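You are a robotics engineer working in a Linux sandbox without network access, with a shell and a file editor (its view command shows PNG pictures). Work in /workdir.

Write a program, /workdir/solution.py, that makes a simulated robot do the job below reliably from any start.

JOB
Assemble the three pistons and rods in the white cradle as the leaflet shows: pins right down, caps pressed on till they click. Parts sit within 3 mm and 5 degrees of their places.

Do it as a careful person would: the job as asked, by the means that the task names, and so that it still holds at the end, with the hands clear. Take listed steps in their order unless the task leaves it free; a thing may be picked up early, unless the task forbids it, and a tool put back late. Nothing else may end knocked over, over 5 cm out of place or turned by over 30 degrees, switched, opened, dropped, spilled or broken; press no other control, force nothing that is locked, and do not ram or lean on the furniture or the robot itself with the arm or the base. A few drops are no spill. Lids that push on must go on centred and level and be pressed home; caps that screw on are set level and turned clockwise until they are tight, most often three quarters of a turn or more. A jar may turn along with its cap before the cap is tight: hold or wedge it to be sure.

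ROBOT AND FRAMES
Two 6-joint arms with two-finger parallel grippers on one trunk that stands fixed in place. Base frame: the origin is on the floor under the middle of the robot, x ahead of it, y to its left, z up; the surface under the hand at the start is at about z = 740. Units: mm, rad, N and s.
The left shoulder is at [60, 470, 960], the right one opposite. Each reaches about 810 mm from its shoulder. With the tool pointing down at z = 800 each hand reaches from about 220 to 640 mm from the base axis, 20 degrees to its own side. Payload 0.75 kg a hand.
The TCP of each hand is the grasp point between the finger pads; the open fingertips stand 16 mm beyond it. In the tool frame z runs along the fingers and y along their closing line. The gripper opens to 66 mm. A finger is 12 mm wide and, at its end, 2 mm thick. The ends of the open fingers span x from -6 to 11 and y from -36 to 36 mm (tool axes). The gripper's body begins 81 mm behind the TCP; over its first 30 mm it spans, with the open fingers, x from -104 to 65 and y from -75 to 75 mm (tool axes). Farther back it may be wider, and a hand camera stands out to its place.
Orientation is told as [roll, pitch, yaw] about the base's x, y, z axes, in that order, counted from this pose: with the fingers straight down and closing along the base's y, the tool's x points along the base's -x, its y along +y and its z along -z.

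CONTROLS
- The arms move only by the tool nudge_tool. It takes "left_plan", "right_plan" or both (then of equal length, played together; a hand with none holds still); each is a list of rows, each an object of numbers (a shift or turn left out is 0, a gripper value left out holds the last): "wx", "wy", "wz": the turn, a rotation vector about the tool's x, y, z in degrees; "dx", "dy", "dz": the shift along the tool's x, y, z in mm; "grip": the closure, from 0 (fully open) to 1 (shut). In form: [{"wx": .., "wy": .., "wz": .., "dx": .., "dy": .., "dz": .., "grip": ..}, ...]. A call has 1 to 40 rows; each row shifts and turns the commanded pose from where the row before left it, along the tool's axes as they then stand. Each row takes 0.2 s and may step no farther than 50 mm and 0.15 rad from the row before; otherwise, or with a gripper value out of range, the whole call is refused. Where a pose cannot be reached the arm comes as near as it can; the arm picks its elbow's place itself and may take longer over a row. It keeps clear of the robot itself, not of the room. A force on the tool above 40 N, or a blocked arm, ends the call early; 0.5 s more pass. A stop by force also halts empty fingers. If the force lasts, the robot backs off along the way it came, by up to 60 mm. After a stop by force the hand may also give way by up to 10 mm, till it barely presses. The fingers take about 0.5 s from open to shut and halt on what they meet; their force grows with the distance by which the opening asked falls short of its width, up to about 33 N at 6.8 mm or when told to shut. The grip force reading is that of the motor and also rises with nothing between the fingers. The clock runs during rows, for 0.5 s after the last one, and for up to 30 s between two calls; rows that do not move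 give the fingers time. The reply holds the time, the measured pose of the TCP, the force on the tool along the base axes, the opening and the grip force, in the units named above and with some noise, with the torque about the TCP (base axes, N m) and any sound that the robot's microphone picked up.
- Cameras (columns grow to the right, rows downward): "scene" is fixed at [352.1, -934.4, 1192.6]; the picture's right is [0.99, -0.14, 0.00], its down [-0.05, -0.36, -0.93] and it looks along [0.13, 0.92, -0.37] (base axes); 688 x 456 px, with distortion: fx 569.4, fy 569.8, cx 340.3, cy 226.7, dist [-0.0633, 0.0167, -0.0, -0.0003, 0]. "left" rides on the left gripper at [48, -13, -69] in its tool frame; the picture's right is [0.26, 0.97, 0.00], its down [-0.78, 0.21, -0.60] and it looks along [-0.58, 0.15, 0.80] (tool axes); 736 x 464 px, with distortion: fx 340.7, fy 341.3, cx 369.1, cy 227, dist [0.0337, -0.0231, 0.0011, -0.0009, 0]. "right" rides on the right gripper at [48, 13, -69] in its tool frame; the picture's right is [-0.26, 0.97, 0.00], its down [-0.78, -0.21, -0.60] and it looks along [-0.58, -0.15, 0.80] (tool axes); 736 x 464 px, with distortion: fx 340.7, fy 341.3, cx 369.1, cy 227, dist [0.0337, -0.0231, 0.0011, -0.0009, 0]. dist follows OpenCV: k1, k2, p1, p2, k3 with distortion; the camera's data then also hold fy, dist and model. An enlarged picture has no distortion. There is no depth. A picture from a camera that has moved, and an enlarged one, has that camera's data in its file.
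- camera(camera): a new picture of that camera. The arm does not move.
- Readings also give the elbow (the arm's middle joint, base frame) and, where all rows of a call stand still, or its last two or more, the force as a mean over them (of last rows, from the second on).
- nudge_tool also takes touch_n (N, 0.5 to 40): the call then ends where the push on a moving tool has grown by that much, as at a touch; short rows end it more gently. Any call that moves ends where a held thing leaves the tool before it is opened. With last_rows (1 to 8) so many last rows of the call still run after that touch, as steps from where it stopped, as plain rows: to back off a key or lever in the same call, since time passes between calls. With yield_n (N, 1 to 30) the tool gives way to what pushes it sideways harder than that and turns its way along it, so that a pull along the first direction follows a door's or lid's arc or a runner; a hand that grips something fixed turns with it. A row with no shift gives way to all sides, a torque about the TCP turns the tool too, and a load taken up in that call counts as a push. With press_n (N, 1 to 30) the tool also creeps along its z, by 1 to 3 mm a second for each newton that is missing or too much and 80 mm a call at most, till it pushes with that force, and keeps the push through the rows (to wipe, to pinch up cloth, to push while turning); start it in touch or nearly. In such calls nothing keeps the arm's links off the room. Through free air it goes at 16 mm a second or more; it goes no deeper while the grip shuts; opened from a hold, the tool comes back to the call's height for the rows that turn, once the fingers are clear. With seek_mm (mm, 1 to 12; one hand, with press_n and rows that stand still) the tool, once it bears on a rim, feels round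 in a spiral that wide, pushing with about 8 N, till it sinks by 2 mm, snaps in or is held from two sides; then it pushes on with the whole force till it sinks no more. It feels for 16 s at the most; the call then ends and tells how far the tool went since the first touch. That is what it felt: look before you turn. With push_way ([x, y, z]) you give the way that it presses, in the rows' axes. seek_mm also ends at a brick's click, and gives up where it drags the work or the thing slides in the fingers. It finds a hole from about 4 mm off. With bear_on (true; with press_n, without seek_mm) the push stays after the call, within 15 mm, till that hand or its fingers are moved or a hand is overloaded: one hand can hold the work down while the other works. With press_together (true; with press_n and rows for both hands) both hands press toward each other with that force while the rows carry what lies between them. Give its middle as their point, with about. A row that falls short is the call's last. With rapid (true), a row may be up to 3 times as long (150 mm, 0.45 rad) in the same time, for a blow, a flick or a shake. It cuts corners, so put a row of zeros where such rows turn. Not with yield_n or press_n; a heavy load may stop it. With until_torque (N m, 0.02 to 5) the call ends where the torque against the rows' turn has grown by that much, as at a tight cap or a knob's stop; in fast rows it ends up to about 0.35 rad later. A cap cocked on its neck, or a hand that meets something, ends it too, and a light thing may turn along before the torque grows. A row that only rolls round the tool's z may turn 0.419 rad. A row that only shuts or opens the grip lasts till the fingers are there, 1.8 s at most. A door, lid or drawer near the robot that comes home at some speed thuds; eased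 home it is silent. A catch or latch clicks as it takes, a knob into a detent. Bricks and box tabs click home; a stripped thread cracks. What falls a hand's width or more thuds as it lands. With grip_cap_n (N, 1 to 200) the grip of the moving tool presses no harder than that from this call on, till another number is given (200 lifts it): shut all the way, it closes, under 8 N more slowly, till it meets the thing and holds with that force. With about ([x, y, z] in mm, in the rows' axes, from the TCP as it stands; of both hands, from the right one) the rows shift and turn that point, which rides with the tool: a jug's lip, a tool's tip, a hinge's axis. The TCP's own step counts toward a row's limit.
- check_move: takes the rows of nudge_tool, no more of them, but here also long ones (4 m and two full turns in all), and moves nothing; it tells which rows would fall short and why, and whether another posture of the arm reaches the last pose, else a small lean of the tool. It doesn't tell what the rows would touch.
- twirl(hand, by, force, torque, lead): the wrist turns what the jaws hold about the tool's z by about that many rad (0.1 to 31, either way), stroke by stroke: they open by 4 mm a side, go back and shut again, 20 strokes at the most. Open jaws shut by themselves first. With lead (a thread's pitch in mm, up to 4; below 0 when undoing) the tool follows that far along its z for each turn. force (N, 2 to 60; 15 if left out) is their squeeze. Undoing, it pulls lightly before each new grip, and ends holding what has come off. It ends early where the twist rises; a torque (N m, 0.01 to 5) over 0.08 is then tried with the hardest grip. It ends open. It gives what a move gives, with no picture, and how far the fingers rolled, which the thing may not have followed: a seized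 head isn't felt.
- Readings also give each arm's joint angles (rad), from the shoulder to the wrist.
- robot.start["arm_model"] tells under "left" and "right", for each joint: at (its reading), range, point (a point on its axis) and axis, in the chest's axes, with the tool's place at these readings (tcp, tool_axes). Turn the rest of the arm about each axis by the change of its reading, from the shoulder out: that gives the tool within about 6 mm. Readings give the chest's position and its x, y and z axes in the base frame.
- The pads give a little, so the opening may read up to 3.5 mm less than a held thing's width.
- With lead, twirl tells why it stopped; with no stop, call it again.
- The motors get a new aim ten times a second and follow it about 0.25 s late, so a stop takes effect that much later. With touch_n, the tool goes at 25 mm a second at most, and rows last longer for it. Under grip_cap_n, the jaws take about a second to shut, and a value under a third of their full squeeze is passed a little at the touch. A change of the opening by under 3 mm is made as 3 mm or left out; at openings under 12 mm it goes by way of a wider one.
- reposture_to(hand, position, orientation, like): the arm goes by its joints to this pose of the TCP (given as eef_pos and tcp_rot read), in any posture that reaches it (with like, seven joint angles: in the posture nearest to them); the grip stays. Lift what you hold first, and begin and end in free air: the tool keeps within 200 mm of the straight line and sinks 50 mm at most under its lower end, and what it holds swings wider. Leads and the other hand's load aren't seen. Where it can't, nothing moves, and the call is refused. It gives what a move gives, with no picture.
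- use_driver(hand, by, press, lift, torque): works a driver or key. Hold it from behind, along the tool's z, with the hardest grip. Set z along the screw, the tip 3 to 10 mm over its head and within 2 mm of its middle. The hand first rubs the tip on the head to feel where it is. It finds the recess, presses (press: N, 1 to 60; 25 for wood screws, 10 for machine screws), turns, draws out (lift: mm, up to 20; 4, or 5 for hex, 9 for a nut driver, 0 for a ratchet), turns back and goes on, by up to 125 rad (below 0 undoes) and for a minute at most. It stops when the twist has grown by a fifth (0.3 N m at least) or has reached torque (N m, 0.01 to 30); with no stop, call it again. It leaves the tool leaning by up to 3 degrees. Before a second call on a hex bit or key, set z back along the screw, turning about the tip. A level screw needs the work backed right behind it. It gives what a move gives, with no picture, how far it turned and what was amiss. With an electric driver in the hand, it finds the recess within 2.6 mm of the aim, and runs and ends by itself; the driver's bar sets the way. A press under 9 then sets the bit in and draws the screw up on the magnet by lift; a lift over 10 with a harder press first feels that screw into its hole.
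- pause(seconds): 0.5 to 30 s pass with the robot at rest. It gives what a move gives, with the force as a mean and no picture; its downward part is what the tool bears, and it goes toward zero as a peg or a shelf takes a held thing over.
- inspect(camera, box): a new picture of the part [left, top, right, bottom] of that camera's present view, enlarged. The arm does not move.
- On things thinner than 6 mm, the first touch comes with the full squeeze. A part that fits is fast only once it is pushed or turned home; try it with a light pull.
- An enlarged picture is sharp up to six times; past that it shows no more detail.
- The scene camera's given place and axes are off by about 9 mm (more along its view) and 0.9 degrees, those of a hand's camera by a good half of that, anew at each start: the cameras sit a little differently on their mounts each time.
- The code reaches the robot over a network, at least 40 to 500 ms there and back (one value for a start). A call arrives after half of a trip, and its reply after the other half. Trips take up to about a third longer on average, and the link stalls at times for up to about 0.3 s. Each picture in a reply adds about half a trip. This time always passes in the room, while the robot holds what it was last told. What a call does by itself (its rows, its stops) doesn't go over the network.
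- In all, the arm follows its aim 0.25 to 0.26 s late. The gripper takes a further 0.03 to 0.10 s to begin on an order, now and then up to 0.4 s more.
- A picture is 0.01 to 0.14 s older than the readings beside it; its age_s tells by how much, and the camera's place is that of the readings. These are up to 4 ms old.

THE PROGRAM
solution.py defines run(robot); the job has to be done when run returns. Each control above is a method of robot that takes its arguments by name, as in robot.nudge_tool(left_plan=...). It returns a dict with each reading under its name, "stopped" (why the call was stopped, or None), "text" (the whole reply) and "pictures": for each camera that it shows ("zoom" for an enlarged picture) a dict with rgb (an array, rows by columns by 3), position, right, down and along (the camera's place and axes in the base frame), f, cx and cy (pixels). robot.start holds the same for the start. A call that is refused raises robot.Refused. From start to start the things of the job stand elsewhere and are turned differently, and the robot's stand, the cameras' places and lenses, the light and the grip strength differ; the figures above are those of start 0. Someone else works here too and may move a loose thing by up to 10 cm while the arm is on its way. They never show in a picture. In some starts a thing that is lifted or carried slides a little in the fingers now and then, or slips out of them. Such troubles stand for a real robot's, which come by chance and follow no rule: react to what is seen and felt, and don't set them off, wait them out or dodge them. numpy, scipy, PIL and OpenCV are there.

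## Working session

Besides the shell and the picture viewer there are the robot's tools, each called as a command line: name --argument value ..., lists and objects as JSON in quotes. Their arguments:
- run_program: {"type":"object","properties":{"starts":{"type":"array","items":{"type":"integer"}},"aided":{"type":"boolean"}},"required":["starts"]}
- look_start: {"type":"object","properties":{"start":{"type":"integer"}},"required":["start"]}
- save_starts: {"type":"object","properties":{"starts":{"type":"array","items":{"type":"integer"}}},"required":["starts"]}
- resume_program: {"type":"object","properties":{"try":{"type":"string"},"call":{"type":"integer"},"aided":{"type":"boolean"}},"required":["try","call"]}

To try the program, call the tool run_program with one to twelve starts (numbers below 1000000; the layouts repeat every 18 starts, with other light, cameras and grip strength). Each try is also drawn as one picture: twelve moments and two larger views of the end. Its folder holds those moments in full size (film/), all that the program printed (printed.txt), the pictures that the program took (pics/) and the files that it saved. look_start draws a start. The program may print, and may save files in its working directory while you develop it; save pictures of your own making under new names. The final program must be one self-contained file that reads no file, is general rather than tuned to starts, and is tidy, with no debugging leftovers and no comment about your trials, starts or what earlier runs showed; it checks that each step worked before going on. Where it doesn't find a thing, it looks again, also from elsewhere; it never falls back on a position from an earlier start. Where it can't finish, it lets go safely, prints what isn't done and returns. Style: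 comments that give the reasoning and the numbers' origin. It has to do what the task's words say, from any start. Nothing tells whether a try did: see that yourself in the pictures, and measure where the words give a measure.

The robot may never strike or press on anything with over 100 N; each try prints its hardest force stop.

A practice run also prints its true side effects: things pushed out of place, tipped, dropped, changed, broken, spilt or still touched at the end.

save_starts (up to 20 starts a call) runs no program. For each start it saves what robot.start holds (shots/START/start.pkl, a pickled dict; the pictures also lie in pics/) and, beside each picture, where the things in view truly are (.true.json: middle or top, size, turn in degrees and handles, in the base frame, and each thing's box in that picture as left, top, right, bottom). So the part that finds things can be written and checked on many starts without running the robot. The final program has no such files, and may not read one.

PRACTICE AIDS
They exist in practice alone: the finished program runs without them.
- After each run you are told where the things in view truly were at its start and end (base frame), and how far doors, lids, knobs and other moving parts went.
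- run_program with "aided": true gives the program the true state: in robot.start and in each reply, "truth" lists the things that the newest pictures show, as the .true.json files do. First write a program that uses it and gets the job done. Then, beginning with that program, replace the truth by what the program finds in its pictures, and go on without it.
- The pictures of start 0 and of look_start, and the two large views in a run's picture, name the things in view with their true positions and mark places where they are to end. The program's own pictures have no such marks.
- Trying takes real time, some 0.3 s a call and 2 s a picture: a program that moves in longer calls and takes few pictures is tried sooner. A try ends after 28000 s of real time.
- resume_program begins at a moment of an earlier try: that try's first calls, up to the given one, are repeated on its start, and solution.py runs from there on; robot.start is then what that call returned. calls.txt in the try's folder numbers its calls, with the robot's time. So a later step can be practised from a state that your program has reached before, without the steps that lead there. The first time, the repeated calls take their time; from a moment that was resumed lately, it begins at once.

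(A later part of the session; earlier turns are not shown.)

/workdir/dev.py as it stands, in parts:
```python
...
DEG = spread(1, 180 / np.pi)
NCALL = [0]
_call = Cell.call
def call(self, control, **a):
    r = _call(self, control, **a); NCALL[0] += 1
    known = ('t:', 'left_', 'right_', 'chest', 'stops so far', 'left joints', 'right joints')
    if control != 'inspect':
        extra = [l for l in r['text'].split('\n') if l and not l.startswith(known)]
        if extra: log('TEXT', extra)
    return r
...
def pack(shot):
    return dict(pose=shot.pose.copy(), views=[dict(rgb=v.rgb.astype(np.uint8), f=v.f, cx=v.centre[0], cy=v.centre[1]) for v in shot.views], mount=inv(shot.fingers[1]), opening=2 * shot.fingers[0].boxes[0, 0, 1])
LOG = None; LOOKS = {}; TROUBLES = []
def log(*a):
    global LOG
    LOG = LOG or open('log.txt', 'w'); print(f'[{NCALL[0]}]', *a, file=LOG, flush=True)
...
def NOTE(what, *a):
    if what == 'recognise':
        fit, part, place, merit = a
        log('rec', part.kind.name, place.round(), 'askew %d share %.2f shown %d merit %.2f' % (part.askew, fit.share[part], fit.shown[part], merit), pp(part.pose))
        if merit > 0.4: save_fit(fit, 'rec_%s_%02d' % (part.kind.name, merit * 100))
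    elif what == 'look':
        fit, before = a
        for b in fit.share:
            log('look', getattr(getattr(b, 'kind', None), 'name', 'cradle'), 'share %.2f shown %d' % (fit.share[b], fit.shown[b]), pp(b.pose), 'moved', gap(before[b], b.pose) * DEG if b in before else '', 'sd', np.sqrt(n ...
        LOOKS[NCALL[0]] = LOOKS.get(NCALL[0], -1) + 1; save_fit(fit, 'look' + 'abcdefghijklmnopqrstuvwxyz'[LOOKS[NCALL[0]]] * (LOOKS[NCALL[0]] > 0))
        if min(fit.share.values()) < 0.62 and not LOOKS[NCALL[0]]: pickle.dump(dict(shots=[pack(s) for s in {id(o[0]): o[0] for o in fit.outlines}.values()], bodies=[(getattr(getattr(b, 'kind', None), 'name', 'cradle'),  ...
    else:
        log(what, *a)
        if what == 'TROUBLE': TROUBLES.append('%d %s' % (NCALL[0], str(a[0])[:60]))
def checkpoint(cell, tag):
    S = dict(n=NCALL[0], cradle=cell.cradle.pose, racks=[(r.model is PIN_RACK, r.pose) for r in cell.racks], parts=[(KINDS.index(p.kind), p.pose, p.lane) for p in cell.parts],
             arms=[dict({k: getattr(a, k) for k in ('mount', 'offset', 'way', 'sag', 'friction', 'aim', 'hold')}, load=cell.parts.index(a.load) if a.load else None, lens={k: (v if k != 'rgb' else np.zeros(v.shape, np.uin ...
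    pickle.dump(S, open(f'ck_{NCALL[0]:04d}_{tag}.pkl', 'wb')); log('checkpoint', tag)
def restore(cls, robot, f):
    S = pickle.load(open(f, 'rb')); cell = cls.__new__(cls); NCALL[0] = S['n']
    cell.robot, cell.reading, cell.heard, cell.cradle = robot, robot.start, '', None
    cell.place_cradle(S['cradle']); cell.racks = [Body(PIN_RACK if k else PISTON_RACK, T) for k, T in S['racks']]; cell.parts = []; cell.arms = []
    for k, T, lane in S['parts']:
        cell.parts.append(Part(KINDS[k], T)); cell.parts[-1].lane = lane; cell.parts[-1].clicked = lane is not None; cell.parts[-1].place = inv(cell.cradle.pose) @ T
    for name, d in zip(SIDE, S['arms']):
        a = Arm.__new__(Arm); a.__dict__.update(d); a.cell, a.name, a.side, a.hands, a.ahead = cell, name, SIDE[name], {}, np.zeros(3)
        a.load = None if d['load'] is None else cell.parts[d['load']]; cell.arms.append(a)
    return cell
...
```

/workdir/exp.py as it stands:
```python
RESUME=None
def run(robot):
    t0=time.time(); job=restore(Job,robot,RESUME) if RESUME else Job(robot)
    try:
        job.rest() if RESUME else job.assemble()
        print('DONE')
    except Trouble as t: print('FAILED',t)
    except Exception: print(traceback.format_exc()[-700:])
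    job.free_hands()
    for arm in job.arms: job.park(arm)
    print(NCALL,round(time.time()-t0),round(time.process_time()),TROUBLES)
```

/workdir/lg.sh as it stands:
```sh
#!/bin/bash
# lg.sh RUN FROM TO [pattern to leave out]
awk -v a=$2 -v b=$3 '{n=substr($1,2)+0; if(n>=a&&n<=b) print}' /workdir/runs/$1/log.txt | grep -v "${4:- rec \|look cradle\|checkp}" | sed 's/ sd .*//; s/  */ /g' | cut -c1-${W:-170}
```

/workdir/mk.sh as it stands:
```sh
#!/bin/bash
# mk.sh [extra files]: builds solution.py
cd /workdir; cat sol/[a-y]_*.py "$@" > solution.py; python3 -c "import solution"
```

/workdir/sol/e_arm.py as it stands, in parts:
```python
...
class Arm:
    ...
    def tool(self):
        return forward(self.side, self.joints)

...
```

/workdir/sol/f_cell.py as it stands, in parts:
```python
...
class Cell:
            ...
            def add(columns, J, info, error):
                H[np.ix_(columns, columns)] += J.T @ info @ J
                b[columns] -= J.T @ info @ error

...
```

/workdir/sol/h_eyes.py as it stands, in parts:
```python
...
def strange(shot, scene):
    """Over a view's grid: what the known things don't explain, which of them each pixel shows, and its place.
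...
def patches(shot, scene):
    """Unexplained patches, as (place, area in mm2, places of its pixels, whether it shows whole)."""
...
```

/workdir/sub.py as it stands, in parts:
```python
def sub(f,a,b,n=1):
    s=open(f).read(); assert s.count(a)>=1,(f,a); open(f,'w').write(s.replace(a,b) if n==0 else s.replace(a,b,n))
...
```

```bash
cd /workdir && cat sub.py && python3 - <<'E'
from sub import sub
sub('dev.py', "cell.parts = []; cell.arms = []", "cell.parts = []; cell.arms = []; cell.falls = []")
sub('dev.py', "    elif what == 'look':", """        if fit.outlines and len(RECS) < 60 and NCALL[0] not in RECS and SURVEYED:
            RECS.add(NCALL[0]); pickle.dump(dict(shot=pack(fit.outlines[0][0]), place=place, state=state(SURVEYED[0])), open(f'rec{NCALL[0]:04d}.pkl', 'wb'))
    elif what == 'hunt':
        shot, scene = a; metal = strange(shot, scene)[0]; im = np.ascontiguousarray(shot.views[0].rgb.astype(np.uint8)[..., ::-1])
        m = cv2.resize(metal.astype(np.uint8), im.shape[1::-1], interpolation=cv2.INTER_NEAREST); m = m - cv2.erode(m, np.ones((3, 3)))
        im[m > 0] = (255, 0, 255); cv2.imwrite(f'o{NCALL[0]:04d}_hunt.jpg', im)
        log('hunt', [(p[0][:2].round().tolist(), round(p[1]), p[3]) for p in patches(shot, scene) if p[1] > 40])
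    elif what == 'look':""")
sub('dev.py', "LOG = None;", "RECS = set(); SURVEYED = []; LOG = None;")
sub('dev.py', """def checkpoint(cell, tag):
    S = dict(""", """def checkpoint(cell, tag):
    SURVEYED[:] = [cell]
    pickle.dump(state(cell), open(f'ck_{NCALL[0]:04d}_{tag}.pkl', 'wb')); log('checkpoint', tag)
def state(cell):
    return dict(""")
sub('dev.py', """    pickle.dump(S, open(f'ck_{NCALL[0]:04d}_{tag}.pkl', 'wb')); log('checkpoint', tag)
""", "")
sub('dev.py', """    r = _call(self, control, **a); NCALL[0] += 1
""", """    arm = next((x for x in getattr(self, 'arms', []) if x.name + '_plan' in a), None)
    if DROP and arm and arm.load and arm.opening > 5 and len(a[arm.name + '_plan']) >= 6 and DROPS.count(arm.load.kind) < DROP.get(arm.load.kind.name, 0):
        RNG[:] = RNG or [np.random.default_rng(int(abs(sum(self.robot.start['left_eef_pos'] + self.robot.start['right_ft_force'])) * 10) + SEED)]
        if RNG[0].random() < 0.12:     # a test of the recovery: the hand lets go on its way
            rows = a[arm.name + '_plan']; rows = rows[:RNG[0].integers(2, len(rows))]; DROPS.append(arm.load.kind)
            r = _call(self, control, **{arm.name + '_plan': rows[:-1] + [dict(rows[-1], grip=max(0, 1 - (arm.opening + 12) / 66)), {'dx': 0}, {'dx': 0}, {'dx': 0}, {'dx': 0}, {'dx': 0}, {'grip': 1}]}); NCALL[0] += 1
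            log('TEST DROP', arm.load.kind.name, arm.tool[:3, 3], arm.opening); r['stopped'] = 'test drop ' + arm.load.kind.name
            return r
    r = _call(self, control, **a); NCALL[0] += 1
""")
sub('dev.py', "NCALL = [0]", "NCALL = [0]; DROP = {}; DROPS = []; RNG = []; SEED = 0")
E
./mk.sh dev.py exp.py; grep -n "left the tool" -B3 -A6 runs/039_start30/log.txt | cut -c1-220 | head -40
```

```text
def sub(f,a,b,n=1):
    s=open(f).read(); assert s.count(a)>=1,(f,a); open(f,'w').write(s.replace(a,b) if n==0 else s.replace(a,b,n))
def between(f,a,b,new):
    s=open(f).read(); i=s.index(a); j=s.index(b,i) if b else len(s); open(f,'w').write(s[:i]+new+s[j:])
64-[97]   creep [ 0.88  1.73 -2.29] 0 [ 0.56  0.11 -0.44] 2 [ 0.87 -0.4  -0.22] [ -8.  -5. -21. -11.   0.  -1.]
65-[97] at grasp [ 0.56  0.11 -0.44] [ 0.15  0.21 -0.72 -0.01 -0.5   0.  ]
66-[98] shut 57.1 [ 0.46  0.81 -0.18 -0.11 -0.42  0.11]
67:[99] TEXT ['stopped in row 7 (left hand): the held thing left the tool; the commanded pose is now the measured one']
68:[100] TROUBLE the left arm was stopped: stopped in row 7 (left hand): the held thing left the tool; the commanded pose is now the measured one
69-[104] rec piston [485.   3. 765.] askew 0 share 0.21 shown 1160 merit 0.21 [448.6   5.2 778.6] [-0.   0.   4.3]
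70-[104] rec piston [485.   3. 765.] askew 1 share 0.22 shown 1087 merit 0.14 [448.5   3.7 775.9] [-2.8 -3.5  4.5]
71-[104] rec piston [485.   3. 765.] askew 0 share 0.17 shown 1163 merit 0.17 [445.7   5.4 778.9] [-0.  -0.1  0.4]
72-[104] rec piston [485.   3. 765.] askew 1 share 0.24 shown 1135 merit 0.16 [445.4   4.9 778.8] [-2.1  2.1  2.3]
73-[104] rec piston [485.   3. 765.] askew 0 share 0.23 shown 988 merit 0.23 [483.8   8.2 779.6] [  -0.     0.  -175.9]
74-[104] rec piston [485.   3. 765.] askew 1 share 0.21 shown 993 merit 0.13 [485.    7.7 778.4] [   1.    -0.3 -175.6]
--
248-[120]   creep [-0.    0.   -1.82] 0 [-0.77  1.83 -2.63] -1 [-1.75  2.31 -8.38] [  4.   4. -11.   5. -13.  -7.]
249-[120] at grasp [-0.77  1.83 -2.63] [-2.37 -1.55 -1.68 -0.04 -0.03 -0.06]
250-[121] shut 57.1 [-3.41 -0.64 -0.18  0.08 -0.38 -0.17]
251:[122] TEXT ['stopped in row 8 (left hand): the held thing left the tool; the commanded pose is now the measured one']
252:[123] TROUBLE the left arm was stopped: stopped in row 8 (left hand): the held thing left the tool; the commanded pose is now the measured one
253-[127] rec piston [358.  11. 755.] askew 0 share 0.35 shown 1038 merit 0.35 [359.7   6.1 778.1] [ -0.1  -0.1 100.5]
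254-[127] rec piston [358.  11. 755.] askew 1 share 0.39 shown 1030 merit 0.31 [359.6   7.3 775.1] [ -0.4  -3.3 100.7]
255-[127] rec piston [358.  11. 755.] askew 0 share 0.28 shown 1010 merit 0.28 [354.8   5.4 778.7] [ 0.  -0.1 96.5]
256-[127] rec piston [358.  11. 755.] askew 1 share 0.34 shown 987 merit 0.26 [354.6   6.8 777.2] [ 1.2 -2.9 96.8]
257-[127] rec piston [358.  11. 755.] askew 0 share 0.25 shown 1035 merit 0.25 [362.3   5.4 779. ] [  0.    0.1 107.7]
258-[127] rec piston [358.  11. 755.] askew 1 share 0.25 shown 1036 merit 0.17 [362.3   4.9 778.7] [  0.6   0.5 107.6]
--
782-[502]   creep [-0.    1.08 -0.  ] 0 [-2.05  0.79 -2.88] 10 [-3.41  9.   -9.78] [ 13. -19.  14.  -1.  -2.  14.]
783-[502] at grasp [-2.05  0.79 -2.88] [-3.41  0.03  0.11  0.37 -0.77  0.42]
784-[503] shut 19.1 [-5.11  0.51 -0.81  0.49 -0.75  0.33]
785:[504] TEXT ['stopped in row 8 (right hand): the held thing left the tool; the commanded pose is now the measured one']
786:[505] TROUBLE the right arm was stopped: stopped in row 8 (right hand): the held thing left the tool; the commanded pose is now the measured one
787-[509] rec rod [ 746. -306.  755.] askew 0 share 0.83 shown 796 merit 0.83 [ 710.3 -291.7  746.4] [ -0.3  -0.2 -19.5]
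788-[509] rec rod [ 746. -306.  755.] askew 1 share 0.81 shown 795 merit 0.73 [ 710.3 -291.7  746.5] [ -0.9  -0.2 -19.5]
789-[509] rec rod [ 746. -306.  755.] askew 0 share 0.83 shown 796 merit 0.83 [ 710.3 -291.7  746.5] [ -0.3  -0.2 -19.5]
790-[509] rec rod [ 746. -306.  755.] askew 1 share 0.82 shown 797 merit 0.74 [ 710.2 -291.7  746.6] [ -1.   -0.2 -19.5]
791-[509] rec rod [ 746. -306.  755.] askew 0 share 0.82 shown 796 merit 0.82 [ 710.3 -291.6  746.4] [ -0.3  -0.2 -19.5]
792-[509] rec rod [ 746. -306.  755.] askew 1 share 0.81 shown 795 merit 0.73 [ 710.3 -291.6  746.4] [ -0.9  -0.2 -19.5]
```

run_program --starts '[30,36,44,42,33,28]'

```text
start 30: the program ran to its end; ended at 1239 s after 891 calls; force stops 0; side effects: none; picture: runs/040_start30/film.png
truly, at the start (base frame, mm): piston middle [585.0, 408.0, 779.0], turned -85.0 degrees; connecting rod middle [662.0, -161.0, 748.0], turned -82.0 degrees; gudgeon pin middle [457.0, 334.0, 763.0], turned -85.0 degrees; piston middle [592.0, 318.0, 779.0], turned -85.0 degrees; connecting rod middle [684.0, -266.0, 748.0], turned -108.0 degrees; gudgeon pin middle [461.0, 287.0, 763.0], turned -85.0 degrees; piston middle [600.0, 228.0, 779.0], turned -85.0 degrees; connecting rod middle [645.0, -391.0, 748.0], turned -105.0 degrees; gudgeon pin middle [465.0, 239.0, 763.0], turned -85.0 degrees; big-end cap middle [553.0, -199.0, 748.0], turned -68.0 degrees; big-end cap middle [474.0, -304.0, 748.0], turned -76.0 degrees; big-end cap middle [523.0, -299.0, 748.0], turned -91.0 degrees
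truly, at the end (base frame, mm): piston middle [647.0, -68.0, 779.0], turned -85.0 degrees; connecting rod middle [571.0, 104.0, 778.0], turned -85.0 degrees; gudgeon pin middle [635.0, 20.0, 780.0], turned 13.0 degrees; piston middle [631.0, 110.0, 779.0], turned -85.0 degrees; connecting rod middle [586.0, -73.0, 778.0], turned -85.0 degrees; gudgeon pin middle [643.0, -68.0, 780.0], turned 159.0 degrees; piston middle [639.0, 20.0, 779.0], turned -85.0 degrees; connecting rod middle [578.0, 16.0, 778.0], turned -86.0 degrees; gudgeon pin middle [628.0, 109.0, 780.0], turned 18.0 degrees; big-end cap middle [512.0, 99.0, 779.0], turned -85.0 degrees; big-end cap middle [519.0, 12.0, 779.0], turned -86.0 degrees; big-end cap middle [527.0, -78.0, 779.0], turned -85.0 degrees
DONE
[891] 1615 51 []

start 36: the program ran to its end; ended at 1118 s after 914 calls; force stops 0; side effects: none; picture: runs/040_start36/film.png
truly, at the start (base frame, mm): piston middle [571.0, 422.0, 779.0], turned -83.0 degrees; connecting rod middle [641.0, -169.0, 748.0], turned -83.0 degrees; gudgeon pin middle [445.0, 344.0, 763.0], turned -83.0 degrees; piston middle [582.0, 332.0, 779.0], turned -83.0 degrees; connecting rod middle [696.0, -252.0, 748.0], turned -97.0 degrees; gudgeon pin middle [451.0, 296.0, 763.0], turned -83.0 degrees; piston middle [593.0, 243.0, 779.0], turned -83.0 degrees; connecting rod middle [640.0, -374.0, 748.0], turned -62.0 degrees; gudgeon pin middle [457.0, 249.0, 763.0], turned -83.0 degrees; big-end cap middle [388.0, -166.0, 748.0], turned -94.0 degrees; big-end cap middle [579.0, -249.0, 748.0], turned -90.0 degrees; big-end cap middle [518.0, -374.0, 748.0], turned -107.0 degrees
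truly, at the end (base frame, mm): piston middle [650.0, -53.0, 779.0], turned -83.0 degrees; connecting rod middle [567.0, 119.0, 778.0], turned -82.0 degrees; gudgeon pin middle [635.0, 37.0, 780.0], turned 177.0 degrees; piston middle [628.0, 127.0, 779.0], turned -83.0 degrees; connecting rod middle [589.0, -60.0, 778.0], turned -83.0 degrees; gudgeon pin middle [646.0, -53.0, 780.0], turned 149.0 degrees; piston middle [639.0, 38.0, 779.0], turned -83.0 degrees; connecting rod middle [578.0, 31.0, 778.0], turned -83.0 degrees; gudgeon pin middle [624.0, 126.0, 780.0], turned 29.0 degrees; big-end cap middle [509.0, 111.0, 779.0], turned -82.0 degrees; big-end cap middle [530.0, -66.0, 779.0], turned -83.0 degrees; big-end cap middle [519.0, 24.0, 779.0], turned -83.0 degrees
DONE
[914] 1484 59 ['179 the left arm was stopped: stopped in row 8 (left hand): the ']

start 44: the program ran to its end; ended at 1356 s after 929 calls; force stops 0; side effects: none; picture: runs/040_start44/film.png
truly, at the start (base frame, mm): piston middle [603.0, 362.0, 779.0], turned -87.0 degrees; connecting rod middle [692.0, -227.0, 748.0], turned -79.0 degrees; gudgeon pin middle [472.0, 293.0, 763.0], turned -87.0 degrees; piston middle [607.0, 272.0, 779.0], turned -87.0 degrees; connecting rod middle [624.0, -326.0, 748.0], turned -95.0 degrees; gudgeon pin middle [475.0, 245.0, 763.0], turned -87.0 degrees; piston middle [612.0, 182.0, 779.0], turned -87.0 degrees; connecting rod middle [648.0, -444.0, 748.0], turned -94.0 degrees; gudgeon pin middle [477.0, 197.0, 763.0], turned -87.0 degrees; big-end cap middle [392.0, -126.0, 748.0], turned -50.0 degrees; big-end cap middle [488.0, -250.0, 748.0], turned -49.0 degrees; big-end cap middle [394.0, -352.0, 748.0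], turned -55.0 degrees
truly, at the end (base frame, mm): piston middle [648.0, -118.0, 779.0], turned -87.0 degrees; connecting rod middle [578.0, 60.0, 778.0], turned -87.0 degrees; gudgeon pin middle [640.0, -26.0, 780.0], turned -145.0 degrees; piston middle [639.0, 63.0, 779.0], turned -87.0 degrees; connecting rod middle [587.0, -120.0, 778.0], turned -88.0 degrees; gudgeon pin middle [645.0, -118.0, 780.0], turned 37.0 degrees; piston middle [644.0, -26.0, 779.0], turned -87.0 degrees; connecting rod middle [583.0, -29.0, 778.0], turned -87.0 degrees; gudgeon pin middle [635.0, 63.0, 780.0], turned -124.0 degrees; big-end cap middle [519.0, 56.0, 779.0], turned -87.0 degrees; big-end cap middle [528.0, -122.0, 779.0], turned -88.0 degrees; big-end cap middle [524.0, -32.0, 779.0], turned -87.0 degrees
DONE
[929] 1693 53 ['146 the piston sits too badly in the fingers', '290 the rod is not where it was', '423 the right arm was stopped: stopped in row 5 (right hand): th']

start 42: the program ran to its end; ended at 1430 s after 896 calls; force stops 0; side effects: none; picture: runs/040_start42/film.png
truly, at the start (base frame, mm): piston middle [576.0, 402.0, 779.0], turned -84.0 degrees; connecting rod middle [643.0, -179.0, 748.0], turned -81.0 degrees; gudgeon pin middle [450.0, 326.0, 763.0], turned -84.0 degrees; piston middle [586.0, 312.0, 779.0], turned -84.0 degrees; connecting rod middle [676.0, -282.0, 748.0], turned -79.0 degrees; gudgeon pin middle [455.0, 278.0, 763.0], turned -84.0 degrees; piston middle [595.0, 223.0, 779.0], turned -84.0 degrees; connecting rod middle [698.0, -376.0, 748.0], turned -82.0 degrees; gudgeon pin middle [460.0, 230.0, 763.0], turned -84.0 degrees; big-end cap middle [440.0, -172.0, 748.0], turned -56.0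 degrees; big-end cap middle [504.0, -207.0, 748.0], turned -63.0 degrees; big-end cap middle [397.0, -329.0, 748.0], turned -44.0 degrees
truly, at the end (base frame, mm): piston middle [647.0, -73.0, 779.0], turned -84.0 degrees; connecting rod middle [568.0, 98.0, 779.0], turned -84.0 degrees; gudgeon pin middle [634.0, 15.0, 780.0], turned -175.0 degrees; piston middle [629.0, 105.0, 779.0], turned -84.0 degrees; connecting rod middle [587.0, -79.0, 778.0], turned -84.0 degrees; gudgeon pin middle [644.0, -73.0, 780.0], turned -50.0 degrees; piston middle [638.0, 15.0, 779.0], turned -84.0 degrees; connecting rod middle [577.0, 10.0, 778.0], turned -85.0 degrees; gudgeon pin middle [625.0, 105.0, 780.0], turned 25.0 degrees; big-end cap middle [509.0, 92.0, 779.0], turned -84.0 degrees; big-end cap middle [528.0, -86.0, 779.0], turned -84.0 degrees; big-end cap middle [519.0, 4.0, 779.0], turned -85.0 degrees
solution.py:1292: UserWarning: Gimbal lock detected. Setting third angle to zero since it is not possible to uniquely determine all angles.
  NOTE('recognise', fit, part, place, merit)
DONE
[896] 1764 56 ['502 the right arm was stopped: stopped in row 8 (right hand): th', '820 the cap needs another grasp']

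start 33: the program ran to its end; ended at 1227 s after 885 calls; force stops 0; side effects: none; picture: runs/040_start33/film.png
truly, at the start (base frame, mm): piston middle [585.0, 372.0, 779.0], turned -87.0 degrees; connecting rod middle [609.0, -229.0, 748.0], turned -96.0 degrees; gudgeon pin middle [454.0, 303.0, 763.0], turned -87.0 degrees; piston middle [590.0, 282.0, 779.0], turned -87.0 degrees; connecting rod middle [593.0, -315.0, 748.0], turned -87.0 degrees; gudgeon pin middle [457.0, 255.0, 763.0], turned -87.0 degrees; piston middle [595.0, 192.0, 779.0], turned -87.0 degrees; connecting rod middle [629.0, -399.0, 748.0], turned -89.0 degrees; gudgeon pin middle [460.0, 207.0, 763.0], turned -87.0 degrees; big-end cap middle [495.0, -245.0, 748.0], turned -89.0 degrees; big-end cap middle [415.0, -222.0, 748.0], turned -101.0 degrees; big-end cap middle [429.0, -345.0, 748.0], turned -93.0 degrees
truly, at the end (base frame, mm): piston middle [632.0, -105.0, 779.0], turned -87.0 degrees; connecting rod middle [561.0, 70.0, 779.0], turned -86.0 degrees; gudgeon pin middle [623.0, -15.0, 780.0], turned -39.0 degrees; piston middle [622.0, 74.0, 779.0], turned -87.0 degrees; connecting rod middle [571.0, -108.0, 778.0], turned -87.0 degrees; gudgeon pin middle [628.0, -105.0, 780.0], turned 147.0 degrees; piston middle [627.0, -15.0, 779.0], turned -87.0 degrees; connecting rod middle [566.0, -19.0, 778.0], turned -87.0 degrees; gudgeon pin middle [618.0, 74.0, 780.0], turned 15.0 degrees; big-end cap middle [512.0, -112.0, 779.0], turned -87.0 degrees; big-end cap middle [502.0, 66.0, 779.0], turned -86.0 degrees; big-end cap middle [507.0, -22.0, 779.0], turned -87.0 degrees
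DONE
[885] 1595 61 ['705 the fingers did not close on the cap as they should', '715 the cap is not where it was']

start 28: the program ran to its end; ended at 1014 s after 837 calls; force stops 0; side effects: none; picture: runs/040_start28/film.png
truly, at the start (base frame, mm): piston middle [578.0, 402.0, 779.0], turned -84.0 degrees; connecting rod middle [607.0, -187.0, 748.0], turned -84.0 degrees; gudgeon pin middle [451.0, 328.0, 763.0], turned -84.0 degrees; piston middle [587.0, 313.0, 779.0], turned -84.0 degrees; connecting rod middle [676.0, -263.0, 748.0], turned -75.0 degrees; gudgeon pin middle [455.0, 280.0, 763.0], turned -84.0 degrees; piston middle [595.0, 223.0, 779.0], turned -84.0 degrees; connecting rod middle [633.0, -403.0, 748.0], turned -120.0 degrees; gudgeon pin middle [460.0, 232.0, 763.0], turned -84.0 degrees; big-end cap middle [394.0, -94.0, 748.0], turned -74.0 degrees; big-end cap middle [437.0, -275.0, 748.0], turned -59.0 degrees; big-end cap middle [501.0, -288.0, 748.0], turned -55.0 degrees
truly, at the end (base frame, mm): piston middle [645.0, -73.0, 779.0], turned -84.0 degrees; connecting rod middle [567.0, 99.0, 779.0], turned -84.0 degrees; gudgeon pin middle [633.0, 17.0, 780.0], turned 13.0 degrees; piston middle [628.0, 105.0, 779.0], turned -84.0 degrees; connecting rod middle [585.0, -79.0, 778.0], turned -85.0 degrees; gudgeon pin middle [642.0, -74.0, 780.0], turned -74.0 degrees; piston middle [637.0, 17.0, 779.0], turned -84.0 degrees; connecting rod middle [576.0, 11.0, 778.0], turned -84.0 degrees; gudgeon pin middle [624.0, 105.0, 780.0], turned 42.0 degrees; big-end cap middle [509.0, 93.0, 779.0], turned -84.0 degrees; big-end cap middle [526.0, -84.0, 779.0], turned -85.0 degrees; big-end cap middle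 [517.0, 6.0, 779.0], turned -84.0 degrees
DONE
[837] 1382 55 []
```

```bash
cd /workdir && cp -r sol sol_bak5 && echo 36 && W=150 ./lg.sh 040_start36 176 215 " rec \|look cradle\|checkp\|creep" && echo 44 && W=150 ./lg.sh 040_start44 128 175 " rec \|look cradle\|checkp\|creep"
```

```text
36
[176] at grasp [ 0.59 0.38 -0.75] [ 0.37 -0.3 -0.84 -0.03 0.33 -0.17]
[177] shut 57.1 [-0.74 0.07 -1.01 0.02 0.22 0.05]
[178] TEXT ['stopped in row 8 (left hand): the held thing left the tool; the commanded pose is now the measured one']
[179] TROUBLE the left arm was stopped: stopped in row 8 (left hand): the held thing left the tool; the commanded pose is now the measured one
[183] found piston [540.9 415.8 778.1] [-0.1 -0. 6.4] False False
[183] sits piston -1 [-21.31 481. 0.54 -0.02 0.06 -0.13]
[183] plan piston -1 0.51 left x 44 z -7 lean 12 roll 0 [-157.2 -0. 47.3] [ 0. -14.7 0. ]
[185] look piston share 0.83 shown 996 [540.6 415.6 777.9] [-0.4 0.1 6.3] moved [-0.38 -0.1 -0.29 -0.34 0.12 -0.16]
[189] at grasp [ 0.11 -0.86 -0.96] [-0.18 0.87 -0.95 0.04 -0.02 -0.01]
[190] shut 57.1 [-0.32 0.54 -0.82 0.21 -0.01 -0.01]
[192] look piston share 0.84 shown 971 [540.6 416.8 815. ] [-1.4 -0. 7. ] moved [-0.23 -0.35 0.55 -0.67 0.14 0.55]
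[192] hold [45.7 -0.2 9.7] [179.3 12.1 179.3]
[195] look piston share 0.89 shown 1901 [448.8 11.6 808.4] [ -0.8 -14.9 6.6] moved [ 0.04 -0.52 0.06 -0.71 -0.08 0.1 ]
[195] hold [45.7 -0.3 9.7] [178.7 12.1 179.1]
[202] lowered [ 1.88 -1.82 0.61 -0.59 -0.24 0.2 ]
[206] look piston share 0.91 shown 2044 [451.1 11.4 787.9] [ -0.6 -15.1 6.9] moved [ 1.08 -0.47 0.14 -0.4 -0.35 0.34]
[206] sits piston -1 [-156.7 89. 10.09 -0.56 -15.1 0.3 ]
[206] plan piston -1 0.83 right x 17 z 0 lean 40 roll 0 spun [ 0.6 -90. 37.7] [0. 0. 0.]
[211] look piston share 0.77 shown 1393 [450.1 11.2 788.8] [ -0.8 -14.9 6.9] moved [-0.03 0.07 0.56 -0.34 0.17 -0. ]
[215] at grasp [ 0.54 -0.25 2.93] [-2.4 -0.31 1.2 -0.04 -1.04 -0.78]
44
[134] look piston share 0.74 shown 1864 [621.6 -30.9 778.4] [-0.6 -1.4 3.1] moved [ 0.46 0.38 -0.3 -0.58 -1.15 0.66]
[134] sits piston 0 [ 0.46 0.38 -0.3 -0.58 -1.15 0.66]
[134] sits piston 1 [-21.73 210.35 0.76 0.13 0.22 0.14]
[134] plan piston 1 0.59 left x 15 z 4 lean 48 roll 0 spun [-11.4 90. 47.9] [0. 0. 0.]
[138] look piston share 0.67 shown 635 [587.7 267.4 779.5] [ 0.1 -0.2 2.6] moved [ 1.76 -0.25 0.58 0.08 -0.17 -0.1 ]
[143] at grasp [ 0.92 -0.25 -0.45] [-0.14 -0.31 -1.01 -0.07 -0.46 -0.02]
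[144] shut 56.9 [ 0.76 -0.57 0.21 -0.01 -0.25 -0.18]
[146] look piston share 0.83 shown 824 [588.8 268.7 818.1] [-0.9 3.2 2.7] moved [ 1.25 -0.02 0.47 -0.56 3.28 -0.04]
[146] hold [-1. -0.1 10.8] [-179.1 -51.3 -0.6]
[146] TROUBLE the piston sits too badly in the fingers
[156] lowered [-0.89 1.97 -0.4 0.53 0.27 0.18]
[159] look piston share 0.76 shown 781 [393.3 -42.4 791.9] [ 26.9 89.7 -153.6] moved [ 0.74 -1.07 -1.35 2.47 -0.81 -0.09]
[159] sits piston 1 [-227.68 -90.92 14.15 -125.2 3.37 126.38]
[159] plan piston 1 0.74 left x 36 z -3 lean 60 roll -7 [-11.4 90. 47.9] [0. 0. 0.]
[162] look piston share 0.65 shown 888 [394.7 -42.9 791. ] [-47. 89.6 131.1] moved [ 0.88 0.44 -1.45 1.42 -0.01 -0.47]
[162] look piston share 0.65 shown 885 [394.7 -42.9 791. ] [-56.5 89.3 121.7] moved [ 0.83 0.46 -1.44 1.32 -0.08 -0.71]
[162] look piston share 0.64 shown 859 [394.7 -42.7 791. ] [ 29.9 89.9 -152.3] moved [ 0.81 0.33 -1.42 1.74 0.16 -0.08]
[162] look piston share 0.60 shown 848 [394.5 -42.9 790.7] [-116.1 89.5 64.4] moved [ 1.11 0.5 -1.25 -0.94 0.49 -0.56]
[162] look piston share 0.48 shown 784 [394.1 -42.4 791.9] [-177.7 89.1 -19.4] moved [ 0. 0.02 -0.86 21.16 1.15 -0.06]
[162] look piston share 0.62 shown 461 [395.2 -42.6 790. ] [-143. 74.7 35.4] moved [ 1.84 0.16 -1.91 1.01 12.56 -9.21]
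[162] look piston share 0.46 shown 798 [393.8 -43. 791.1] [-177.5 88.5 21.5] moved [ 0.79 0.6 -0.59 -19.45 1.73 -0.4 ]
[166] at grasp [ 0.71 0.33 -0.15] [-0.45 0.31 -0.53 0.18 -0.42 0.08]
[167] shut 57.1 [-0.28 0.24 -0.19 0.24 -0.41 0.28]
[169] look piston share 0.83 shown 453 [396.8 -43. 825.6] [ 14.1 87.4 -167.3] moved [-0.56 -0.21 -0.81 -0.44 -1.49 1.37]
[169] hold [25.4 0.6 8.4] [-166.7 57.8 -169.9]
[173] look piston share 0.49 shown 1037 [606.5 57.8 814. ] [-0.6 1.3 1.5] moved [ 0.19 -1.14 -1.43 -0.22 1.65 -1.08]
[173] look piston share 0.86 shown 886 [607.8 57.4 810.9] [-0.1 -0.3 4.1] moved [ 1.41 -1.61 -4.45 0.26 0.05 1.56]
[173] hold [24.2 1.1 12.7] [-166.2 57.8 -171. ]
```

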